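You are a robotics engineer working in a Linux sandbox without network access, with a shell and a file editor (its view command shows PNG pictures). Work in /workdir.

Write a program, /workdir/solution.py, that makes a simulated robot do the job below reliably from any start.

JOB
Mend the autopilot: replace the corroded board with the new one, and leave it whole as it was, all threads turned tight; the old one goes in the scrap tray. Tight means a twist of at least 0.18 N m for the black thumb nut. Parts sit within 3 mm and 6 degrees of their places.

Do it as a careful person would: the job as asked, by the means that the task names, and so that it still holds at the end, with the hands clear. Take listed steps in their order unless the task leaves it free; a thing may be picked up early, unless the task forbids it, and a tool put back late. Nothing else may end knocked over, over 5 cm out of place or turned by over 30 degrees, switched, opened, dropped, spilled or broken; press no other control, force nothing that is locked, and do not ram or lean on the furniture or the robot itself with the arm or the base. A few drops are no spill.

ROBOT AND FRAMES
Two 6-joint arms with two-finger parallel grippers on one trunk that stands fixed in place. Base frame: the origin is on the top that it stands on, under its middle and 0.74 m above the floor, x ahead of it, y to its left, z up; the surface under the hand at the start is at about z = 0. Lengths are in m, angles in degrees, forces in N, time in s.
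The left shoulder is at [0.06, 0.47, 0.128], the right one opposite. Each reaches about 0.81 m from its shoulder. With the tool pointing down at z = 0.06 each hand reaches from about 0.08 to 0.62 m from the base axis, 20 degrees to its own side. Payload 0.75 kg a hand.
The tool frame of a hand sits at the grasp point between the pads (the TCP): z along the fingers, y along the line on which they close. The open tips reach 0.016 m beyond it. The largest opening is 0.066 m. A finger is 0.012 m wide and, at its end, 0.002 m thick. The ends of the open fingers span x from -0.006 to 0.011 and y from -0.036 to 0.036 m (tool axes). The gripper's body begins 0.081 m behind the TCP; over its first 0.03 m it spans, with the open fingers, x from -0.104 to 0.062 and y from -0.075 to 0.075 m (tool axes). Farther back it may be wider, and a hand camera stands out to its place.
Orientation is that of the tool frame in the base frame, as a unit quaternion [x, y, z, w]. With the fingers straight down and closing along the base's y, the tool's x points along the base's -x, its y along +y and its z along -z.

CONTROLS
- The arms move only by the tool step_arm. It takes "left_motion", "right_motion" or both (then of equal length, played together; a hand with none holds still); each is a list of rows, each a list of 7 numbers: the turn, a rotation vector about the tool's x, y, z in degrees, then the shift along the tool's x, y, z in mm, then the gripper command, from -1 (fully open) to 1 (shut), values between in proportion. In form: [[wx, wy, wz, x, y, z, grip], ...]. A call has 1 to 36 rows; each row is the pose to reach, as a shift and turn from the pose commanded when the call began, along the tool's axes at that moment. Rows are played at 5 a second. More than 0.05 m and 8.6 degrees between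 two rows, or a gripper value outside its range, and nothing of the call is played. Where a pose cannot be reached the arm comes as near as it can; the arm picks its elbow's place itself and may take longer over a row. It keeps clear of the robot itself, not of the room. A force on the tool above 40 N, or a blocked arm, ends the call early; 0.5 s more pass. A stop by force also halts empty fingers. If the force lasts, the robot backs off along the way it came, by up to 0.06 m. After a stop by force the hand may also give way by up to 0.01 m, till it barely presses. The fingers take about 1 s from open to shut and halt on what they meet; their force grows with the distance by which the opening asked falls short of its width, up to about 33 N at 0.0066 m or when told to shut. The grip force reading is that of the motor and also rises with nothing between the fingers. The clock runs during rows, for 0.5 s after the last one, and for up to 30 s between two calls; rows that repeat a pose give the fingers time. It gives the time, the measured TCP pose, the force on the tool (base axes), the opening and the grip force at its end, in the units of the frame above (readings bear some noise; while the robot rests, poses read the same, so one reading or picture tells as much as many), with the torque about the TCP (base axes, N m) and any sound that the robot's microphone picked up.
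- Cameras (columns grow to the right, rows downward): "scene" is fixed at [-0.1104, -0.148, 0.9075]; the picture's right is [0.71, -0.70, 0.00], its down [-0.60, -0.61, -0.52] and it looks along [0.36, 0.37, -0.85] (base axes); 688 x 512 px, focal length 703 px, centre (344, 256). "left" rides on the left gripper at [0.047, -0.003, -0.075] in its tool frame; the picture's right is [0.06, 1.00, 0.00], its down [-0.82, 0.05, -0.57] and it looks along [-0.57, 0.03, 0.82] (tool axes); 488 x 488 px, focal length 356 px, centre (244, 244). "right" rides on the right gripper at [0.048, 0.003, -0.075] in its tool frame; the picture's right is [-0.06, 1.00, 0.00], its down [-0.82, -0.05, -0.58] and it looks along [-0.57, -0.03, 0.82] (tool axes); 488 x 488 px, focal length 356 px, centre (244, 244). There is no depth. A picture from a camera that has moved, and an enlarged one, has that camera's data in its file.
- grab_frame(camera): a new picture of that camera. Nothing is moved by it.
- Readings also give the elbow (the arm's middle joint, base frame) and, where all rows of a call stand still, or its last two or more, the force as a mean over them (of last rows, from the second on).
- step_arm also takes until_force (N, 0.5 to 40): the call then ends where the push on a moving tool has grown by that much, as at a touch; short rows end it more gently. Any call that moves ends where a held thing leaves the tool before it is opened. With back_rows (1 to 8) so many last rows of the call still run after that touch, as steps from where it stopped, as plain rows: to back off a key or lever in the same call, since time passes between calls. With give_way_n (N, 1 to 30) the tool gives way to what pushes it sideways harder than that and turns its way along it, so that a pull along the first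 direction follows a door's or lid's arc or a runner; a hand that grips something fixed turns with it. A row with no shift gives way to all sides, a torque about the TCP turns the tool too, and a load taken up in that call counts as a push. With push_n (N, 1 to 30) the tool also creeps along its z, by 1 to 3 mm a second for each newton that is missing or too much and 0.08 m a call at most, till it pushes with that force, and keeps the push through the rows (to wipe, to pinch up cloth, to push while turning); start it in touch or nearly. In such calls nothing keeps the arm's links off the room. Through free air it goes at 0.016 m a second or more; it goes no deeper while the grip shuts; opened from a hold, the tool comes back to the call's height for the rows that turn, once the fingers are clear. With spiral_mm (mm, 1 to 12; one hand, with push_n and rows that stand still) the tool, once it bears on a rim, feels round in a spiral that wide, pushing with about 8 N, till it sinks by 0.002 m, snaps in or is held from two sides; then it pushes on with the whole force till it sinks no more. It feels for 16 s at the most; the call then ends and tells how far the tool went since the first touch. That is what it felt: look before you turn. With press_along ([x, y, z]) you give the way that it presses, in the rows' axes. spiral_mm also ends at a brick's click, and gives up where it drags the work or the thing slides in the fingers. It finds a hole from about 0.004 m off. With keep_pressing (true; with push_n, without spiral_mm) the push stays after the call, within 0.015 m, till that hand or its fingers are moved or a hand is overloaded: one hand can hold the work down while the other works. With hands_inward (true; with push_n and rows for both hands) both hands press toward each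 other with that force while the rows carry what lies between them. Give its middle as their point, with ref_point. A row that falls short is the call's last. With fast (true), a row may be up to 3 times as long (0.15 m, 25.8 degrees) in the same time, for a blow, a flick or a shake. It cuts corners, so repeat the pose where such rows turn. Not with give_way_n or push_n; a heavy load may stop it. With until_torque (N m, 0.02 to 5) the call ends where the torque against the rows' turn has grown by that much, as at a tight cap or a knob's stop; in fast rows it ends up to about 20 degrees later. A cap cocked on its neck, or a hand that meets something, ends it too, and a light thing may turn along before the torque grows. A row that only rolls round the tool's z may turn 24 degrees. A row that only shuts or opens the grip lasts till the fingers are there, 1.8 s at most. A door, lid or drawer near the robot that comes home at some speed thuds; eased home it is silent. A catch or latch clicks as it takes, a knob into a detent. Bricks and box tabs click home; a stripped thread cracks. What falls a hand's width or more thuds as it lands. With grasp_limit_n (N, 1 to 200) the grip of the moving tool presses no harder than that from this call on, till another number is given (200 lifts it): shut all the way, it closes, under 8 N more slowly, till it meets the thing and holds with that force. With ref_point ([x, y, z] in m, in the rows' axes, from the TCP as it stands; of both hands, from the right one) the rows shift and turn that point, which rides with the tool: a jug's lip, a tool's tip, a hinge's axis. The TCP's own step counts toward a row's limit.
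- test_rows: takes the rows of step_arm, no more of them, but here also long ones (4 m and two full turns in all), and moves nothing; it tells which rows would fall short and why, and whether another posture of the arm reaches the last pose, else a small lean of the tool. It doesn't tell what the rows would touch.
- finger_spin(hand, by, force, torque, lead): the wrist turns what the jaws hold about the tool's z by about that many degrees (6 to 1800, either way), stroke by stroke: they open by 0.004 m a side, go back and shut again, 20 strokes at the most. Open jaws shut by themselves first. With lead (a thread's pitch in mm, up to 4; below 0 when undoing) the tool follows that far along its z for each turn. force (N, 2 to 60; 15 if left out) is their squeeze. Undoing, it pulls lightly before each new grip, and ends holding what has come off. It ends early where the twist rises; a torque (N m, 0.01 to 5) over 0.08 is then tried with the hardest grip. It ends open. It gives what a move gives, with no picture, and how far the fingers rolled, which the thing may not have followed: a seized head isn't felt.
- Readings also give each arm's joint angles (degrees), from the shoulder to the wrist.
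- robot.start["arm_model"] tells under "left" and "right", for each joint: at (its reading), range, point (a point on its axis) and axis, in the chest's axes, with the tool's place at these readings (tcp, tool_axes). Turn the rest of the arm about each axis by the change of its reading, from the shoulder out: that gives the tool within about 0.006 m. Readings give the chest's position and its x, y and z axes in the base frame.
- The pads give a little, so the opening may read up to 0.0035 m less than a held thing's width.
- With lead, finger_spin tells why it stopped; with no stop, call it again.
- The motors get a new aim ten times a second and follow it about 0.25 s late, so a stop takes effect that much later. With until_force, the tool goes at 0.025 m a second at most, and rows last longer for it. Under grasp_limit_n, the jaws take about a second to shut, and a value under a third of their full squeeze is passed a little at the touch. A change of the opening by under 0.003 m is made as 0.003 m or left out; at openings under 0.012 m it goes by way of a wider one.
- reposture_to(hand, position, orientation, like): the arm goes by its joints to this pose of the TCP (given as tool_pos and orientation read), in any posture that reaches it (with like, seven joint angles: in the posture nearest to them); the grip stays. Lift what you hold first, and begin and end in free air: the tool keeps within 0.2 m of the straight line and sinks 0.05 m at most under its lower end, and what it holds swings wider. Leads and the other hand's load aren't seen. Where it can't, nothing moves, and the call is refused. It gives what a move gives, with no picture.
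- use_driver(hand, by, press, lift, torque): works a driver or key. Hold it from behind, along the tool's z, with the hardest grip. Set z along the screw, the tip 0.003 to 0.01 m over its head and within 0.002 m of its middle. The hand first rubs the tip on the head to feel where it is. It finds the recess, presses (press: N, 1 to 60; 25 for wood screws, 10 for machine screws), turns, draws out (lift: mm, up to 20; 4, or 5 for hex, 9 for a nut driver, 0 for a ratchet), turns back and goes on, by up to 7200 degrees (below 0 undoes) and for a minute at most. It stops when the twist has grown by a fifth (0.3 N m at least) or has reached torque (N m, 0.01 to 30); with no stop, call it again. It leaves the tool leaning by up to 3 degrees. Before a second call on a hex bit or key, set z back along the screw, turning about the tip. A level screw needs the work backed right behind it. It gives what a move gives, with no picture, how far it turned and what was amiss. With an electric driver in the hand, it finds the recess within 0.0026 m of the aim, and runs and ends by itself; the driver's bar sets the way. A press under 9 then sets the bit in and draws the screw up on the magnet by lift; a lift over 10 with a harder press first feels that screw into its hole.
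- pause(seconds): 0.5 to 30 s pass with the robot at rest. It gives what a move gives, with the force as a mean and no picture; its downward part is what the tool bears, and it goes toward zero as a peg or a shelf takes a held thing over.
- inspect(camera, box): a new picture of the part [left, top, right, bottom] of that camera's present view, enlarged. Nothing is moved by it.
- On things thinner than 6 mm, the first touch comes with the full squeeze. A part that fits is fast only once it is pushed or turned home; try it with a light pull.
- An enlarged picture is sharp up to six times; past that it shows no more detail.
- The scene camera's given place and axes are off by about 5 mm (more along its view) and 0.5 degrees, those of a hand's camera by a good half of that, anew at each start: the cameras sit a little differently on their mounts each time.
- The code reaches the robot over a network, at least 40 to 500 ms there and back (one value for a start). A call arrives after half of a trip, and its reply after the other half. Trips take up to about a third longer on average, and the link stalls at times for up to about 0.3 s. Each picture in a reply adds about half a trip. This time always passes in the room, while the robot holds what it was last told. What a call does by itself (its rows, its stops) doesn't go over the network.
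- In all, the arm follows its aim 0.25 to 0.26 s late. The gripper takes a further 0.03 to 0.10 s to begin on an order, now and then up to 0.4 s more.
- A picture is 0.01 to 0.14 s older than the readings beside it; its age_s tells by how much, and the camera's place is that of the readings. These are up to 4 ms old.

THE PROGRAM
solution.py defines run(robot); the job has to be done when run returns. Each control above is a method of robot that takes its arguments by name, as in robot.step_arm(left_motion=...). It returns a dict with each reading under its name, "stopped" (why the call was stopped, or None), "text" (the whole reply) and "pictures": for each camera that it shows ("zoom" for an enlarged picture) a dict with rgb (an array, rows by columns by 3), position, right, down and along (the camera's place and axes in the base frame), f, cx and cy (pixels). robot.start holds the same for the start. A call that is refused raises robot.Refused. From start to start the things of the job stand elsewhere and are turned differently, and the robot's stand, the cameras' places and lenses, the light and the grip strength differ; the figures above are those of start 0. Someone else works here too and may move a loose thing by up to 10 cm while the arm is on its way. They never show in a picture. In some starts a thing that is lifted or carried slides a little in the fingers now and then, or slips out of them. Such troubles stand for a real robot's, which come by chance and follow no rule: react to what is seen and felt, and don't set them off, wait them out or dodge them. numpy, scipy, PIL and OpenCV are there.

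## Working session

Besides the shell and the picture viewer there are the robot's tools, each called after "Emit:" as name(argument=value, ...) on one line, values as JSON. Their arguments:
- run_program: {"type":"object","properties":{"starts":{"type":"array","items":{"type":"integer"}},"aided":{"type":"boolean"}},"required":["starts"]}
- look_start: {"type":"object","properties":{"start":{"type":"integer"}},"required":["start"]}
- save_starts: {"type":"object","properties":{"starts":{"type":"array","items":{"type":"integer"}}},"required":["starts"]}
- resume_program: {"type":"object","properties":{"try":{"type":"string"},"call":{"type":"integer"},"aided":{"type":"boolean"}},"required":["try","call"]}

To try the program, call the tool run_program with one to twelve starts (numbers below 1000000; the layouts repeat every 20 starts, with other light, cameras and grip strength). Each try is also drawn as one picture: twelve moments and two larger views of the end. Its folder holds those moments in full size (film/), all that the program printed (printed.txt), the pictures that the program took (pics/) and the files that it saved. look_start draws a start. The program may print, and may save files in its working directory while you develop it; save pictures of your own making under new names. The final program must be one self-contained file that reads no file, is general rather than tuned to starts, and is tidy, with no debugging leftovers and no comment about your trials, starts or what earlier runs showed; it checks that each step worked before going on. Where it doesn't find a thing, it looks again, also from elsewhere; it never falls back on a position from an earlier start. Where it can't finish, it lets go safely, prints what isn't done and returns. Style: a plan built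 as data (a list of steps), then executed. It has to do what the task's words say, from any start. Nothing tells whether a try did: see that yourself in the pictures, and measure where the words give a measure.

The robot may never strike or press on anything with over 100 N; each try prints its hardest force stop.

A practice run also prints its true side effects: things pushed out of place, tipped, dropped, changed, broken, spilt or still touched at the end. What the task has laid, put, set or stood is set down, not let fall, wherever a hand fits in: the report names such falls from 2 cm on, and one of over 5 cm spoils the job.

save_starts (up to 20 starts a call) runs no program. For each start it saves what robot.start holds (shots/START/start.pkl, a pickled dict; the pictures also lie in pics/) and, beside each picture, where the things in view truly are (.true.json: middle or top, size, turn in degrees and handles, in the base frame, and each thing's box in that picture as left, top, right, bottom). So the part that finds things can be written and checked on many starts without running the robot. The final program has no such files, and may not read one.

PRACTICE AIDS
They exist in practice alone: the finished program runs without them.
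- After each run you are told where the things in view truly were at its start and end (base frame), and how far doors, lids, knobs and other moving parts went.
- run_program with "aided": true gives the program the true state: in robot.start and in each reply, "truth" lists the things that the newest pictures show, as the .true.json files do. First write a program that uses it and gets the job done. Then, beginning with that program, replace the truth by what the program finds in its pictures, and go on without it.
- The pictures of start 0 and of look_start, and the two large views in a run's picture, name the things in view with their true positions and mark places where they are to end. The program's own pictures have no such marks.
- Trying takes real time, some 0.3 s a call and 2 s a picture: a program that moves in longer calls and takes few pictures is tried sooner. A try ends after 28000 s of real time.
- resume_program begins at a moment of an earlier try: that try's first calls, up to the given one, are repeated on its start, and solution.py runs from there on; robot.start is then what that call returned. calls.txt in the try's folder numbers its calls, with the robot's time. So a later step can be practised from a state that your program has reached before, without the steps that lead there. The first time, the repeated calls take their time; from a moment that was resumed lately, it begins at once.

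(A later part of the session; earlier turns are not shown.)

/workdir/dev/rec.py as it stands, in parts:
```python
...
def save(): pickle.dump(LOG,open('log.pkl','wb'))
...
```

View /tmp/m.png

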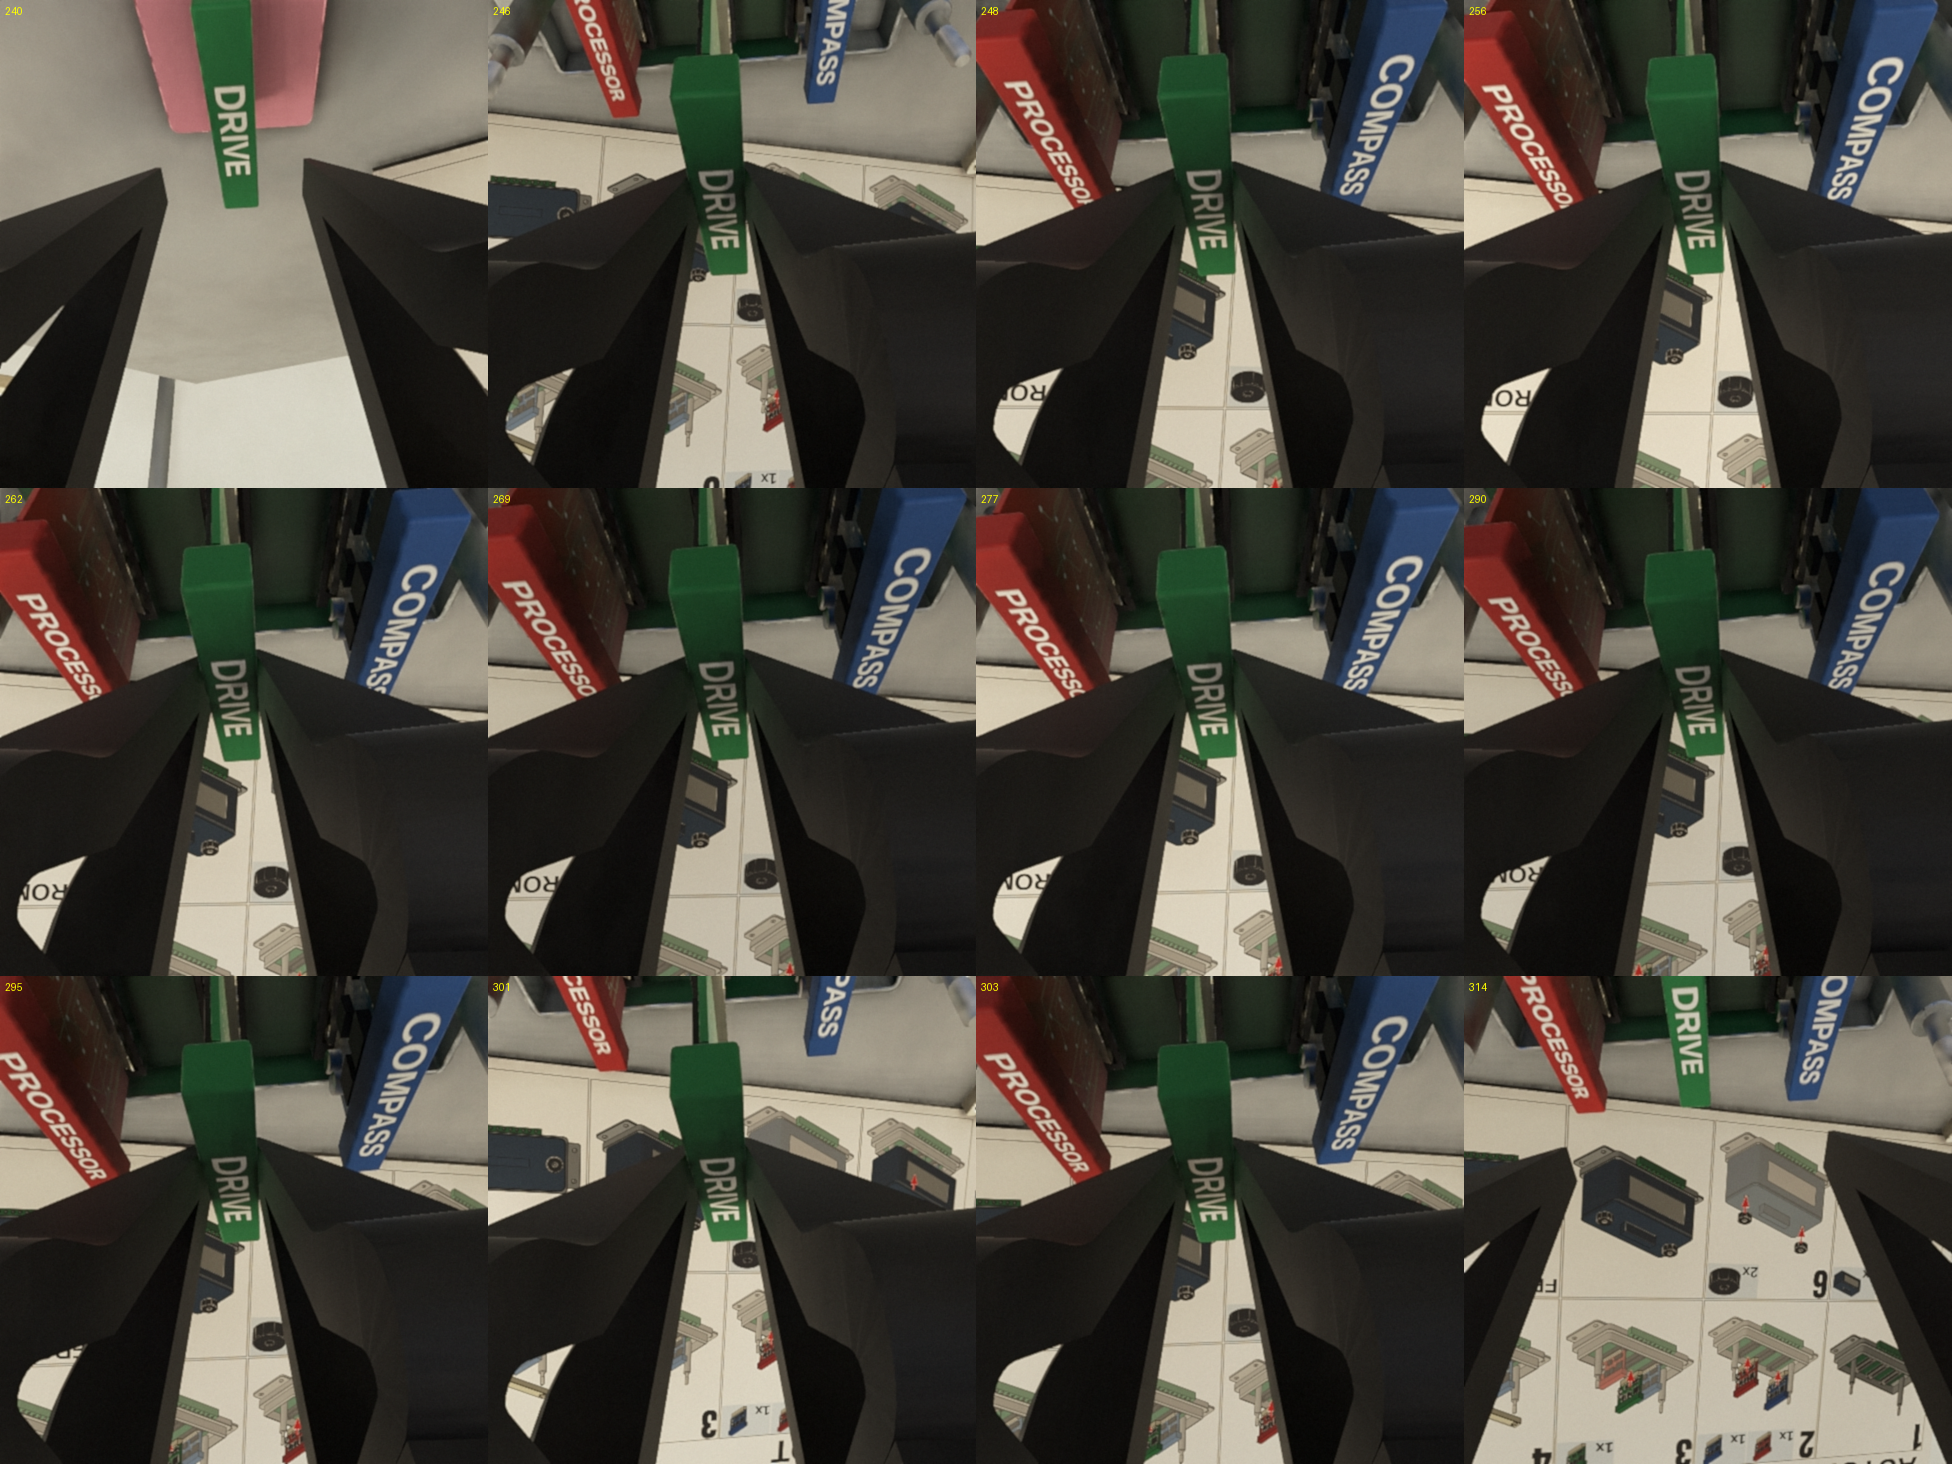

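Emit:
run_program(starts=[1434,1435,1436,1437,1438,1439,1440,1441,187,193,196,199])

```text
start 1434: the program ran to its end; ended at 825 s after 347 calls; force stops 0; side effects: none; picture: runs/050_start1434/film.png
truly, at the start (base frame, m): autopilot cover middle [0.31, 0.15, 0.07], turned -90.0 degrees; new board middle [0.361, -0.025, 0.038], turned -95.0 degrees; black thumb nut middle [0.31, 0.226, 0.112], turned -90.0 degrees; black thumb nut middle [0.31, 0.074, 0.112], turned -90.0 degrees; scrap tray top [0.313, 0.49, 0.004], turned -64.0 degrees; scrap tray middle [0.313, 0.49, 0.018], turned -64.0 degrees; leaflet middle [0.587, 0.193, 0.133], turned -85.0 degrees
truly, at the end (base frame, m): autopilot cover middle [0.31, 0.151, 0.07], turned -90.0 degrees; black thumb nut middle [0.31, 0.226, 0.112], turned 56.0 degrees; black thumb nut middle [0.31, 0.074, 0.112], turned -44.0 degrees; corroded board middle [0.312, 0.491, 0.037], turned -154.0 degrees; scrap tray top [0.313, 0.49, 0.004], turned -64.0 degrees; scrap tray middle [0.313, 0.49, 0.018], turned -64.0 degrees; leaflet middle [0.587, 0.193, 0.133], turned -85.0 degrees
find the things
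undo the left nut
lay the left nut aside
undo the right nut
lay the right nut aside
lift off the cover
lift off the bar
  the bar slipped out of the fingers
pick out the corroded board
put the corroded board in the tray
see which way round the new board stands
plug in the new board
put the bar back
put the cover back
screw the right nut on tight
screw the left nut on tight
take the hands clear
The autopilot is mended.

start 1435: the program ran to its end; ended at 836 s after 354 calls; force stops 0; side effects: none; picture: runs/050_start1435/film.png
truly, at the start (base frame, m): autopilot cover middle [0.36, 0.05, 0.07], turned -90.0 degrees; new board middle [0.366, -0.162, 0.038], turned -99.0 degrees; black thumb nut middle [0.36, 0.126, 0.112], turned -90.0 degrees; black thumb nut middle [0.36, -0.026, 0.112], turned -90.0 degrees; board stand middle [0.366, -0.162, 0.008], turned -99.0 degrees; scrap tray middle [0.234, 0.302, 0.018], turned -113.0 degrees; leaflet middle [0.614, 0.133, 0.133], turned -81.0 degrees
truly, at the end (base frame, m): autopilot cover middle [0.359, 0.049, 0.07], turned -90.0 degrees; black thumb nut middle [0.36, 0.126, 0.112], turned 52.0 degrees; black thumb nut middle [0.36, -0.026, 0.112], turned -43.0 degrees; corroded board middle [0.233, 0.303, 0.037], turned 158.0 degrees; scrap tray top [0.234, 0.302, 0.004], turned -113.0 degrees; scrap tray middle [0.234, 0.302, 0.018], turned -113.0 degrees; board stand middle [0.366, -0.163, 0.008], turned -100.0 degrees
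find the things
undo the left nut
lay the left nut aside
undo the right nut
lay the right nut aside
lift off the cover
lift off the bar
pick out the corroded board
put the corroded board in the tray
see which way round the new board stands
plug in the new board
put the bar back
  the bar isn't where it was
put the cover back
screw the right nut on tight
screw the left nut on tight
take the hands clear
The autopilot is mended.

start 1436: the program ran to its end; ended at 883 s after 349 calls; force stops 0; side effects: none; picture: runs/050_start1436/film.png
truly, at the start (base frame, m): autopilot cover middle [0.21, 0.0, 0.07], turned -90.0 degrees; new board middle [0.28, -0.262, 0.038], turned -61.0 degrees; black thumb nut middle [0.21, 0.076, 0.112], turned -90.0 degrees; black thumb nut middle [0.21, -0.076, 0.112], turned -90.0 degrees; scrap tray top [0.182, 0.235, 0.004], turned -129.0 degrees; leaflet middle [0.437, 0.121, 0.133], turned -104.0 degrees; board stand middle [0.28, -0.262, 0.008], turned -61.0 degrees; scrap tray middle [0.182, 0.235, 0.018], turned -129.0 degrees
truly, at the end (base frame, m): autopilot cover middle [0.21, 0.001, 0.07], turned -90.0 degrees; black thumb nut middle [0.21, 0.076, 0.112], turned -33.0 degrees; black thumb nut middle [0.21, -0.076, 0.112], turned 175.0 degrees; corroded board middle [0.182, 0.235, 0.037], turned -84.0 degrees; scrap tray top [0.183, 0.235, 0.004], turned -129.0 degrees; board stand middle [0.28, -0.262, 0.008], turned -61.0 degrees; scrap tray middle [0.183, 0.235, 0.018], turned -129.0 degrees; leaflet middle [0.437, 0.121, 0.133], turned -104.0 degrees
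find the things
undo the left nut
lay the left nut aside
undo the right nut
lay the right nut aside
lift off the cover
lift off the bar
pick out the corroded board
put the corroded board in the tray
see which way round the new board stands
plug in the new board
put the bar back
put the cover back
screw the right nut on tight
screw the left nut on tight
take the hands clear
The autopilot is mended.

start 1437: the program ran to its end; ended at 900 s after 358 calls; force stops 0; side effects: none; picture: runs/050_start1437/film.png
truly, at the start (base frame, m): autopilot cover middle [0.21, 0.0, 0.07], turned -90.0 degrees; new board middle [0.267, -0.186, 0.038], turned -52.0 degrees; black thumb nut middle [0.21, 0.076, 0.112], turned -90.0 degrees; black thumb nut middle [0.21, -0.076, 0.112], turned -90.0 degrees; scrap tray top [0.12, 0.226, 0.004], turned -51.0 degrees; leaflet middle [0.48, -0.019, 0.133], turned -85.0 degrees; board stand middle [0.267, -0.186, 0.008], turned -52.0 degrees; scrap tray middle [0.12, 0.226, 0.018], turned -51.0 degrees
truly, at the end (base frame, m): autopilot cover middle [0.209, 0.001, 0.07], turned -90.0 degrees; black thumb nut middle [0.21, 0.076, 0.112], turned 30.0 degrees; black thumb nut middle [0.21, -0.076, 0.112], turned 20.0 degrees; corroded board middle [0.123, 0.227, 0.037], turned -96.0 degrees; scrap tray top [0.121, 0.226, 0.004], turned -51.0 degrees; board stand middle [0.267, -0.187, 0.008], turned -52.0 degrees; scrap tray middle [0.121, 0.226, 0.018], turned -51.0 degrees
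find the things
undo the left nut
lay the left nut aside
undo the right nut
lay the right nut aside
lift off the cover
lift off the bar
pick out the corroded board
put the corroded board in the tray
see which way round the new board stands
plug in the new board
put the bar back
put the cover back
screw the right nut on tight
screw the left nut on tight
take the hands clear
The autopilot is mended.

start 1438: the program ran to its end; ended at 900 s after 357 calls; force stops 0; side effects: none; picture: runs/050_start1438/film.png
truly, at the start (base frame, m): autopilot cover middle [0.36, 0.05, 0.07], turned -90.0 degrees; new board middle [0.301, -0.198, 0.038], turned -113.0 degrees; black thumb nut middle [0.36, 0.126, 0.112], turned -90.0 degrees; black thumb nut middle [0.36, -0.026, 0.112], turned -90.0 degrees; scrap tray top [0.224, 0.274, 0.004], turned -54.0 degrees; board stand middle [0.301, -0.198, 0.008], turned -113.0 degrees; scrap tray middle [0.224, 0.274, 0.018], turned -54.0 degrees; leaflet middle [0.613, 0.097, 0.133], turned -95.0 degrees
truly, at the end (base frame, m): autopilot cover middle [0.36, 0.05, 0.07], turned -90.0 degrees; black thumb nut middle [0.36, 0.126, 0.112], turned -36.0 degrees; black thumb nut middle [0.36, -0.026, 0.112], turned -16.0 degrees; corroded board middle [0.225, 0.274, 0.037], turned -69.0 degrees; scrap tray top [0.224, 0.274, 0.004], turned -54.0 degrees; scrap tray middle [0.224, 0.274, 0.018], turned -54.0 degrees; board stand middle [0.301, -0.197, 0.008], turned -113.0 degrees
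find the things
undo the left nut
lay the left nut aside
undo the right nut
lay the right nut aside
lift off the cover
lift off the bar
pick out the corroded board
put the corroded board in the tray
see which way round the new board stands
plug in the new board
put the bar back
put the cover back
screw the right nut on tight
screw the left nut on tight
take the hands clear
The autopilot is mended.

start 1439: the program ran to its end; ended at 925 s after 357 calls; force stops 0; side effects: none; picture: runs/050_start1439/film.png
truly, at the start (base frame, m): autopilot cover middle [0.36, -0.05, 0.07], turned -90.0 degrees; new board middle [0.21, -0.249, 0.038], turned -75.0 degrees; black thumb nut middle [0.36, 0.026, 0.112], turned -90.0 degrees; black thumb nut middle [0.36, -0.126, 0.112], turned -90.0 degrees; scrap tray top [0.349, 0.328, 0.004], turned -91.0 degrees; board stand middle [0.21, -0.249, 0.008], turned -75.0 degrees; scrap tray middle [0.349, 0.328, 0.018], turned -91.0 degrees; leaflet middle [0.584, 0.006, 0.133], turned -77.0 degrees
truly, at the end (base frame, m): autopilot cover middle [0.36, -0.05, 0.07], turned -90.0 degrees; black thumb nut middle [0.36, 0.026, 0.112], turned -40.0 degrees; black thumb nut middle [0.36, -0.126, 0.112], turned -26.0 degrees; corroded board middle [0.353, 0.326, 0.037], turned -77.0 degrees; scrap tray top [0.35, 0.328, 0.004], turned -92.0 degrees; scrap tray middle [0.35, 0.328, 0.018], turned -92.0 degrees; board stand middle [0.209, -0.248, 0.008], turned -75.0 degrees
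find the things
undo the left nut
lay the left nut aside
undo the right nut
lay the right nut aside
lift off the cover
lift off the bar
pick out the corroded board
put the corroded board in the tray
see which way round the new board stands
plug in the new board
put the bar back
put the cover back
  the cover isn't where it was
screw the right nut on tight
screw the left nut on tight
take the hands clear
The autopilot is mended.

start 1440: the program ran to its end; ended at 832 s after 369 calls; force stops 0; side effects: none; picture: runs/050_start1440/film.png
truly, at the start (base frame, m): autopilot cover middle [0.36, 0.05, 0.07], turned -90.0 degrees; new board middle [0.283, -0.166, 0.038], turned -73.0 degrees; black thumb nut middle [0.36, 0.126, 0.112], turned -90.0 degrees; black thumb nut middle [0.36, -0.026, 0.112], turned -90.0 degrees; scrap tray top [0.276, 0.384, 0.004], turned -70.0 degrees; board stand middle [0.283, -0.166, 0.008], turned -73.0 degrees; scrap tray middle [0.276, 0.384, 0.018], turned -70.0 degrees; leaflet middle [0.602, 0.049, 0.133], turned -109.0 degrees
truly, at the end (base frame, m): autopilot cover middle [0.36, 0.05, 0.07], turned -90.0 degrees; black thumb nut middle [0.36, 0.126, 0.112], turned 58.0 degrees; black thumb nut middle [0.36, -0.026, 0.112], turned -29.0 degrees; corroded board middle [0.276, 0.385, 0.037], turned -39.0 degrees; scrap tray top [0.276, 0.384, 0.004], turned -70.0 degrees; scrap tray middle [0.276, 0.384, 0.018], turned -70.0 degrees; board stand middle [0.283, -0.167, 0.008], turned -73.0 degrees
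find the things
undo the left nut
lay the left nut aside
undo the right nut
lay the right nut aside
lift off the cover
lift off the bar
  the bar slipped out of the fingers
pick out the corroded board
put the corroded board in the tray
see which way round the new board stands
plug in the new board
put the bar back
put the cover back
screw the right nut on tight
screw the left nut on tight
take the hands clear
The autopilot is mended.

start 1441: the program ran to its end; ended at 836 s after 359 calls; force stops 0; side effects: none; picture: runs/050_start1441/film.png
truly, at the start (base frame, m): autopilot cover middle [0.31, 0.0, 0.07], turned -90.0 degrees; new board middle [0.241, -0.271, 0.038], turned -101.0 degrees; black thumb nut middle [0.31, 0.076, 0.112], turned -90.0 degrees; black thumb nut middle [0.31, -0.076, 0.112], turned -90.0 degrees; scrap tray top [0.133, 0.239, 0.004], turned -66.0 degrees; leaflet middle [0.52, -0.122, 0.133], turned -77.0 degrees; board stand middle [0.241, -0.271, 0.008], turned -101.0 degrees; scrap tray middle [0.133, 0.239, 0.018], turned -66.0 degrees
truly, at the end (base frame, m): autopilot cover middle [0.309, 0.001, 0.07], turned -90.0 degrees; black thumb nut middle [0.31, 0.076, 0.112], turned -63.0 degrees; black thumb nut middle [0.31, -0.076, 0.112], turned -51.0 degrees; corroded board middle [0.135, 0.24, 0.037], turned -96.0 degrees; scrap tray top [0.133, 0.239, 0.004], turned -66.0 degrees; board stand middle [0.241, -0.271, 0.008], turned -101.0 degrees; scrap tray middle [0.133, 0.239, 0.018], turned -66.0 degrees; leaflet middle [0.52, -0.122, 0.133], turned -77.0 degrees
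find the things
undo the left nut
lay the left nut aside
undo the right nut
lay the right nut aside
lift off the cover
lift off the bar
pick out the corroded board
put the corroded board in the tray
see which way round the new board stands
plug in the new board
put the bar back
put the cover back
screw the right nut on tight
screw the left nut on tight
take the hands clear
The autopilot is mended.

start 187: the program ran to its end; ended at 943 s after 364 calls; force stops 0; side effects: none; picture: runs/050_start187/film.png
truly, at the start (base frame, m): autopilot cover middle [0.21, -0.1, 0.07], turned -90.0 degrees; new board middle [0.05, -0.274, 0.038], turned -83.0 degrees; black thumb nut middle [0.21, -0.024, 0.112], turned -90.0 degrees; black thumb nut middle [0.21, -0.176, 0.112], turned -90.0 degrees; scrap tray top [0.187, 0.279, 0.004], turned -102.0 degrees; leaflet middle [0.472, -0.099, 0.133], turned -78.0 degrees; scrap tray middle [0.187, 0.279, 0.018], turned -102.0 degrees; board stand middle [0.05, -0.274, 0.008], turned -83.0 degrees
truly, at the end (base frame, m): autopilot cover middle [0.21, -0.1, 0.07], turned -90.0 degrees; black thumb nut middle [0.21, -0.024, 0.112], turned 151.0 degrees; black thumb nut middle [0.21, -0.176, 0.112], turned -30.0 degrees; corroded board middle [0.19, 0.28, 0.037], turned -71.0 degrees; scrap tray top [0.188, 0.278, 0.004], turned -102.0 degrees; scrap tray middle [0.188, 0.278, 0.018], turned -102.0 degrees; board stand middle [0.05, -0.274, 0.008], turned -83.0 degrees; leaflet middle [0.472, -0.099, 0.133], turned -78.0 degrees
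find the things
undo the left nut
lay the left nut aside
undo the right nut
lay the right nut aside
lift off the cover
  the cover slipped out of the fingers
lift off the bar
pick out the corroded board
put the corroded board in the tray
see which way round the new board stands
plug in the new board
put the bar back
put the cover back
screw the right nut on tight
screw the left nut on tight
take the hands clear
The autopilot is mended.

start 193: the program ran to its end; ended at 855 s after 348 calls; force stops 0; side effects: none; picture: runs/050_start193/film.png
truly, at the start (base frame, m): autopilot cover middle [0.36, 0.0, 0.07], turned -90.0 degrees; new board middle [0.198, -0.177, 0.038], turned -72.0 degrees; black thumb nut middle [0.36, 0.076, 0.112], turned -90.0 degrees; black thumb nut middle [0.36, -0.076, 0.112], turned -90.0 degrees; scrap tray top [0.162, 0.209, 0.004], turned -102.0 degrees; board stand middle [0.198, -0.177, 0.008], turned -72.0 degrees; scrap tray middle [0.162, 0.209, 0.018], turned -102.0 degrees; leaflet middle [0.6, -0.137, 0.133], turned -107.0 degrees
truly, at the end (base frame, m): autopilot cover middle [0.359, 0.0, 0.07], turned -90.0 degrees; black thumb nut middle [0.36, 0.076, 0.112], turned -45.0 degrees; black thumb nut middle [0.36, -0.076, 0.112], turned 66.0 degrees; corroded board middle [0.162, 0.209, 0.037], turned -102.0 degrees; scrap tray top [0.162, 0.209, 0.004], turned -102.0 degrees; scrap tray middle [0.162, 0.209, 0.018], turned -102.0 degrees; board stand middle [0.198, -0.177, 0.008], turned -72.0 degrees
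find the things
undo the left nut
lay the left nut aside
  the left nut slipped out of the fingers
undo the right nut
lay the right nut aside
lift off the cover
lift off the bar
pick out the corroded board
put the corroded board in the tray
see which way round the new board stands
plug in the new board
put the bar back
put the cover back
screw the right nut on tight
screw the left nut on tight
take the hands clear
The autopilot is mended.

start 196: the program ran to its end; ended at 995 s after 382 calls; force stops 0; side effects: none; picture: runs/050_start196/film.png
truly, at the start (base frame, m): autopilot cover middle [0.21, 0.0, 0.07], turned -90.0 degrees; new board middle [0.28, -0.262, 0.038], turned -61.0 degrees; black thumb nut middle [0.21, 0.076, 0.112], turned -90.0 degrees; black thumb nut middle [0.21, -0.076, 0.112], turned -90.0 degrees; scrap tray top [0.182, 0.235, 0.004], turned -129.0 degrees; leaflet middle [0.437, 0.121, 0.133], turned -104.0 degrees; board stand middle [0.28, -0.262, 0.008], turned -61.0 degrees; scrap tray middle [0.182, 0.235, 0.018], turned -129.0 degrees
truly, at the end (base frame, m): autopilot cover middle [0.211, 0.001, 0.07], turned -90.0 degrees; black thumb nut middle [0.21, 0.076, 0.112], turned -27.0 degrees; black thumb nut middle [0.21, -0.076, 0.112], turned 21.0 degrees; corroded board middle [0.182, 0.233, 0.037], turned -83.0 degrees; scrap tray top [0.183, 0.235, 0.004], turned -129.0 degrees; board stand middle [0.28, -0.262, 0.008], turned -61.0 degrees; scrap tray middle [0.183, 0.235, 0.018], turned -129.0 degrees; leaflet middle [0.437, 0.121, 0.133], turned -104.0 degrees
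find the things
undo the left nut
lay the left nut aside
undo the right nut
lay the right nut aside
lift off the cover
lift off the bar
pick out the corroded board
put the corroded board in the tray
see which way round the new board stands
plug in the new board
put the bar back
put the cover back
  the cover isn't where it was
screw the right nut on tight
screw the left nut on tight
take the hands clear
The autopilot is mended.

start 199: the program ran to its end; ended at 878 s after 382 calls; force stops 0; side effects: none; picture: runs/050_start199/film.png
truly, at the start (base frame, m): autopilot cover middle [0.36, -0.05, 0.07], turned -90.0 degrees; new board middle [0.21, -0.249, 0.038], turned -75.0 degrees; black thumb nut middle [0.36, 0.026, 0.112], turned -90.0 degrees; black thumb nut middle [0.36, -0.126, 0.112], turned -90.0 degrees; scrap tray top [0.349, 0.328, 0.004], turned -91.0 degrees; board stand middle [0.21, -0.249, 0.008], turned -75.0 degrees; leaflet middle [0.584, 0.006, 0.133], turned -77.0 degrees; scrap tray middle [0.349, 0.328, 0.018], turned -91.0 degrees
truly, at the end (base frame, m): autopilot cover middle [0.36, -0.049, 0.07], turned -90.0 degrees; black thumb nut middle [0.36, 0.026, 0.112], turned -43.0 degrees; black thumb nut middle [0.36, -0.126, 0.112], turned -22.0 degrees; corroded board middle [0.353, 0.326, 0.037], turned -76.0 degrees; scrap tray top [0.35, 0.328, 0.004], turned -91.0 degrees; scrap tray middle [0.35, 0.328, 0.018], turned -91.0 degrees; board stand middle [0.209, -0.249, 0.008], turned -74.0 degrees
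find the things
undo the left nut
lay the left nut aside
undo the right nut
lay the right nut aside
lift off the cover
lift off the bar
pick out the corroded board
put the corroded board in the tray
see which way round the new board stands
plug in the new board
put the bar back
put the cover back
screw the right nut on tight
screw the left nut on tight
take the hands clear
The autopilot is mended.
```

View /workdir/runs/050_start193/film.png

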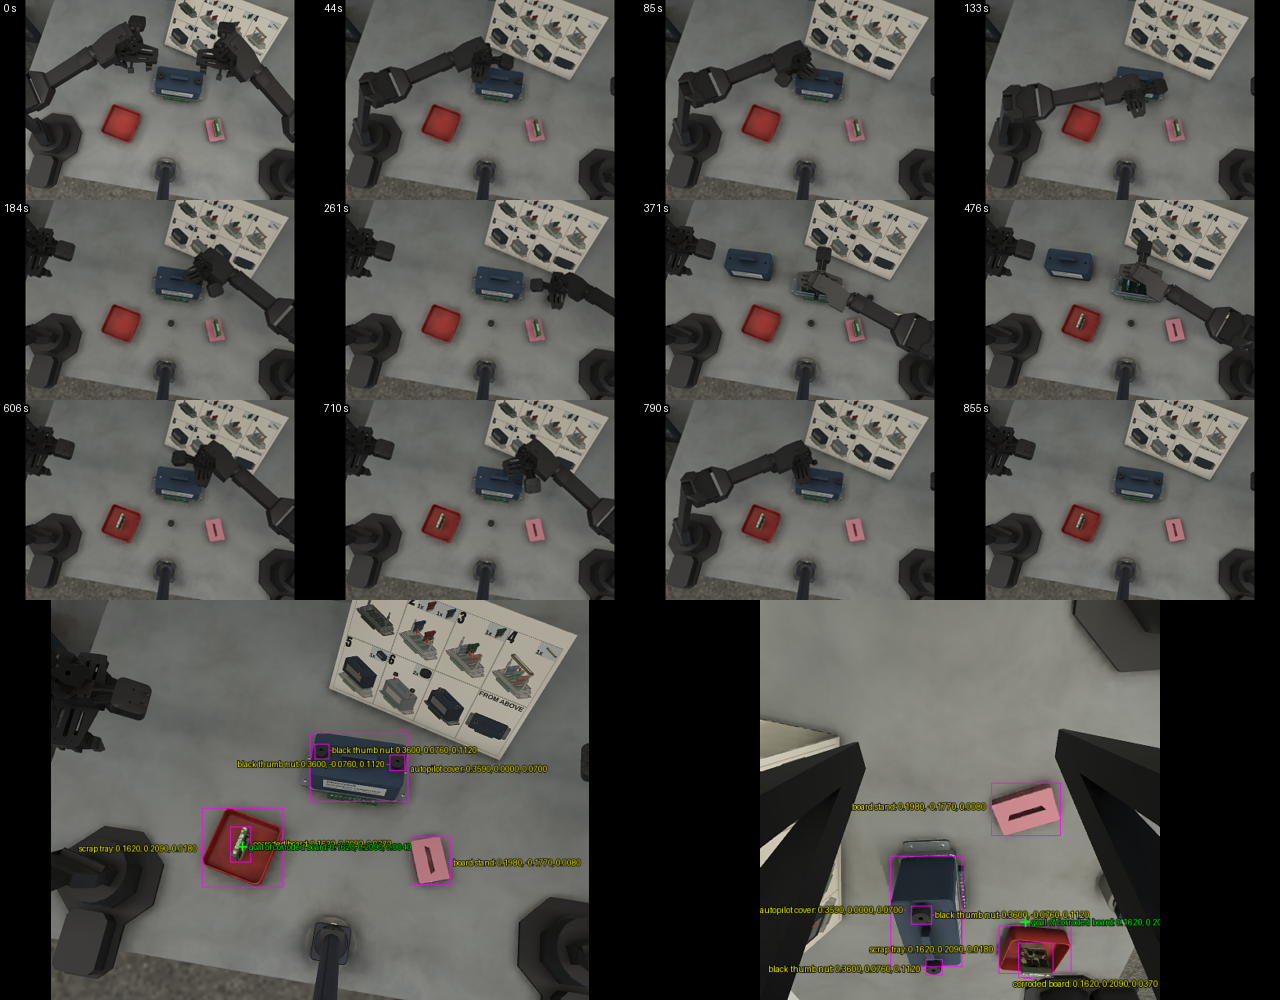

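```bash
cd /workdir && python3 - <<'E'
# per try: the scene picture taken after the bar went back (just before the cover is fetched)
import glob,json,re,numpy as np
from PIL import Image,ImageDraw
runs=sorted(glob.glob('runs/049_*')+glob.glob('runs/050_*'))
W=Image.new('RGB',(330*6,330*4))
for i,r in enumerate(runs):
    sc=sorted(glob.glob(r+'/pics/*_scene.png'))
    # last hand picture in which the red and blue board handles and the cream bar all show
    best=None
    for p in sorted(glob.glob(r+'/pics/*.png')):
        if 'scene' in p: continue
        a=np.asarray(Image.open(p).convert('RGB')).astype(int)
        R,G,B=a[...,0],a[...,1],a[...,2]
        blue=((B>R+55)&(B>G+30)).sum();green=((G>R+40)&(G>B+20)).sum()
        n=int(re.findall(r'(\d+)_',p.split('/')[-1])[0])
        if blue>900 and green>900: best=best or [];best.append((n,p))
    # the look after letting go of the bar is the one before a scene picture
    scn={int(s.split('/')[-1][:3]) for s in sc}
    c=[p for n,p in best if n+1 in scn]
    im=Image.open(c[-1]).convert('RGB').resize((330,330));ImageDraw.Draw(im).text((4,4),r.split('start')[1]+' '+c[-1].split('/')[-1],fill=(255,255,0))
    W.paste(im,(330*(i%6),330*(i//6)))
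W.save('/tmp/m.png')
E
cmp solution.py runs/050_start193/solution.py && cmp solution.py runs/049_start1422/solution.py && echo same
```

```text
sameTraceback (most recent call last):
  File "<stdin>", line 19, in <module>
TypeError: 'NoneType' object is not iterable
```

View /tmp/m.png

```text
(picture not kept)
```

```bash
cd /workdir && python3 - <<'E'
import glob
from PIL import Image,ImageDraw
runs=sorted(glob.glob('runs/049_*')+glob.glob('runs/050_*'))
W=Image.new('RGB',(330*6,330*4))
for i,r in enumerate(runs):
    ps=sorted(glob.glob(r+'/pics/*.png'))
    sc=[p for p in ps if 'scene' in p]
    p=ps[ps.index(sc[-4])-1]
    im=Image.open(p).convert('RGB').resize((330,330));ImageDraw.Draw(im).text((4,4),r.split('start')[1]+' '+p.split('/')[-1],fill=(255,255,0))
    W.paste(im,(330*(i%6),330*(i//6)))
W.save('/tmp/inside.png')
E
```

```text
(no output)
```

View /tmp/inside.png

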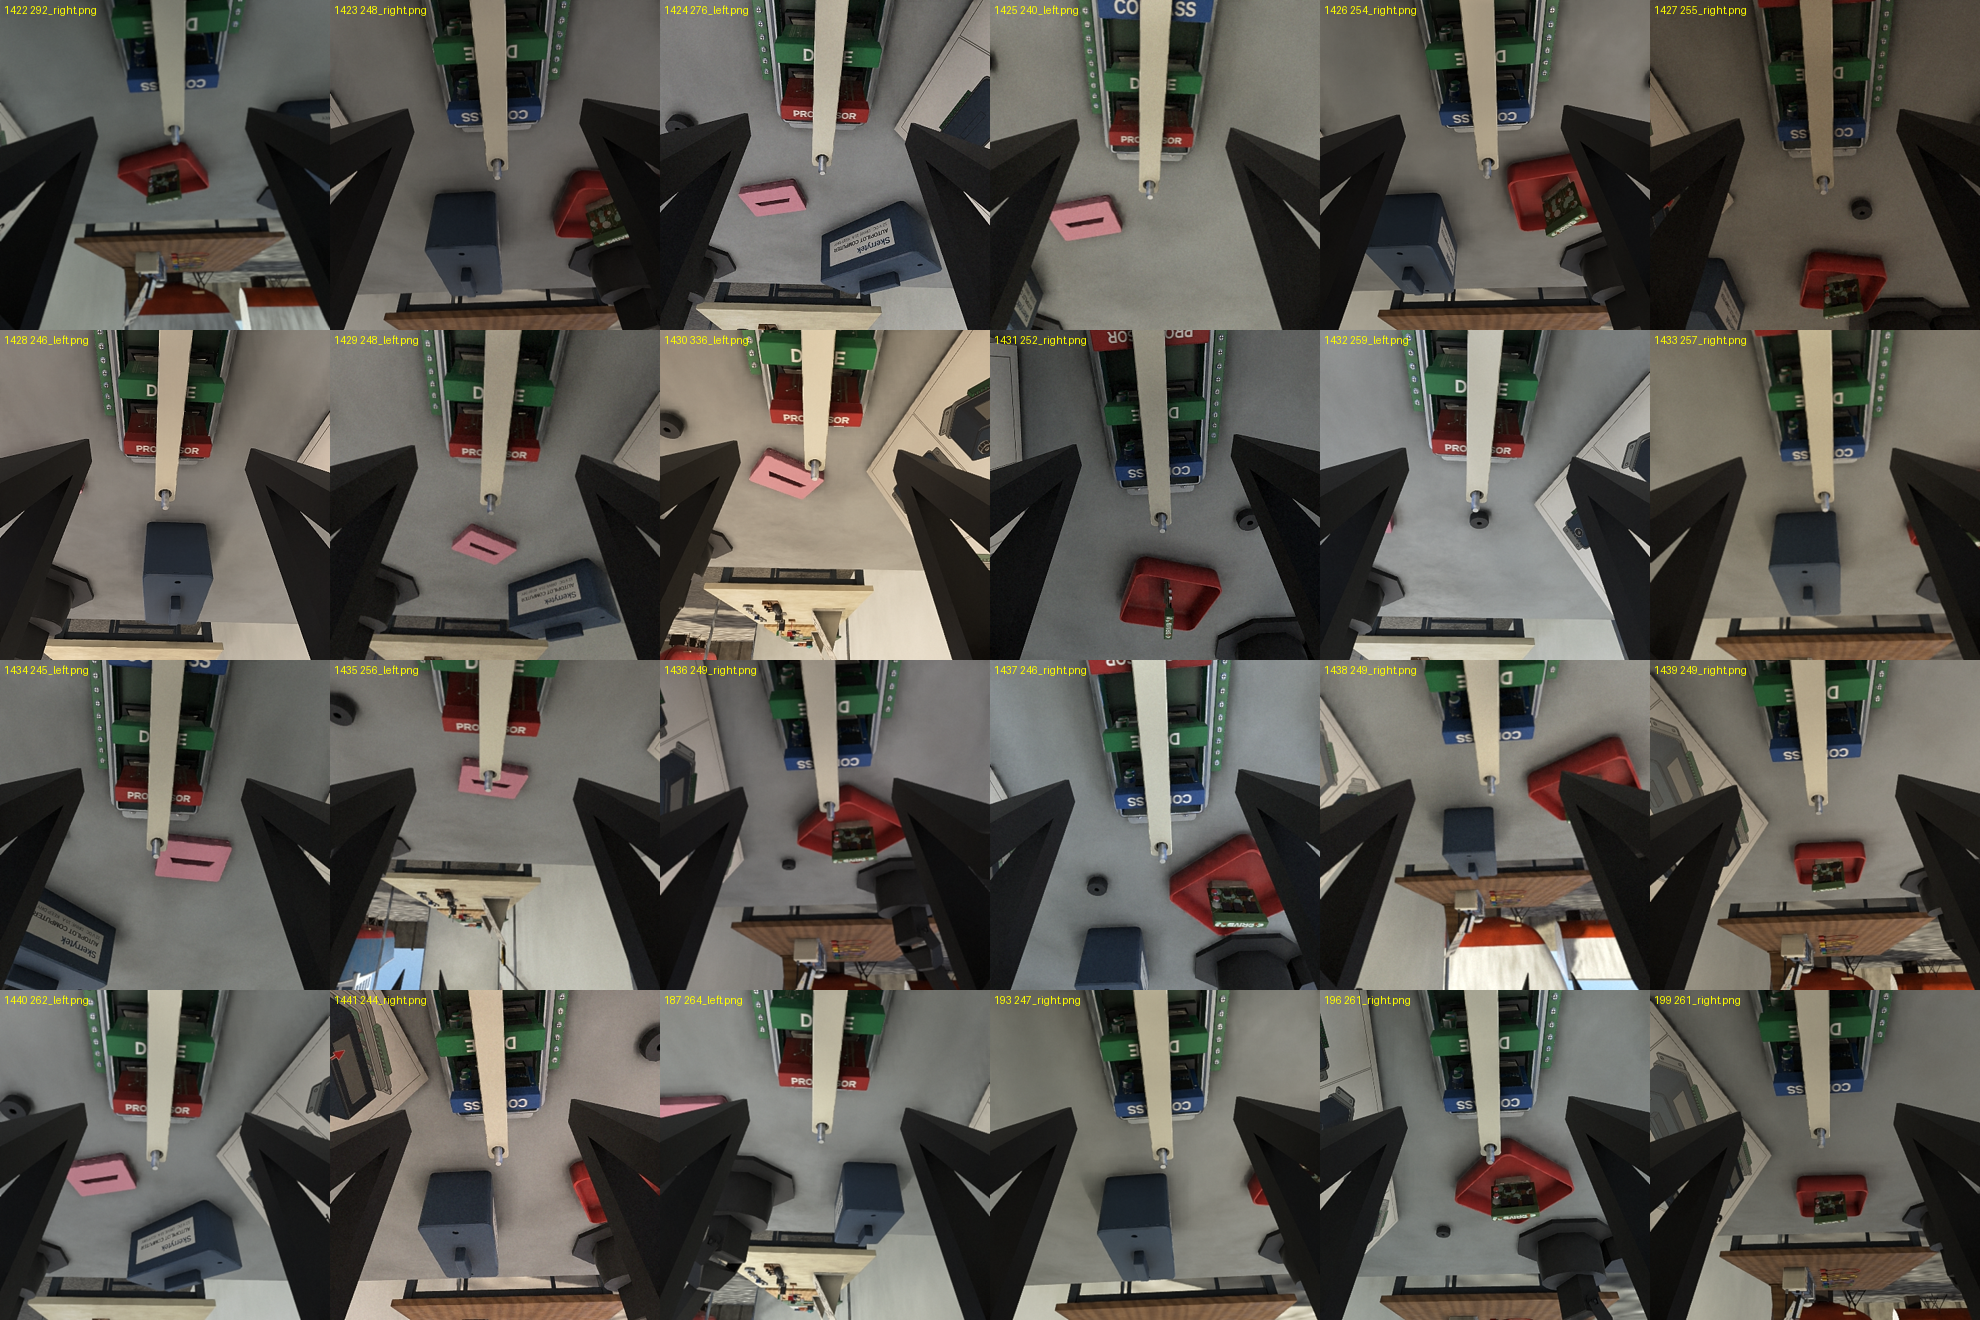

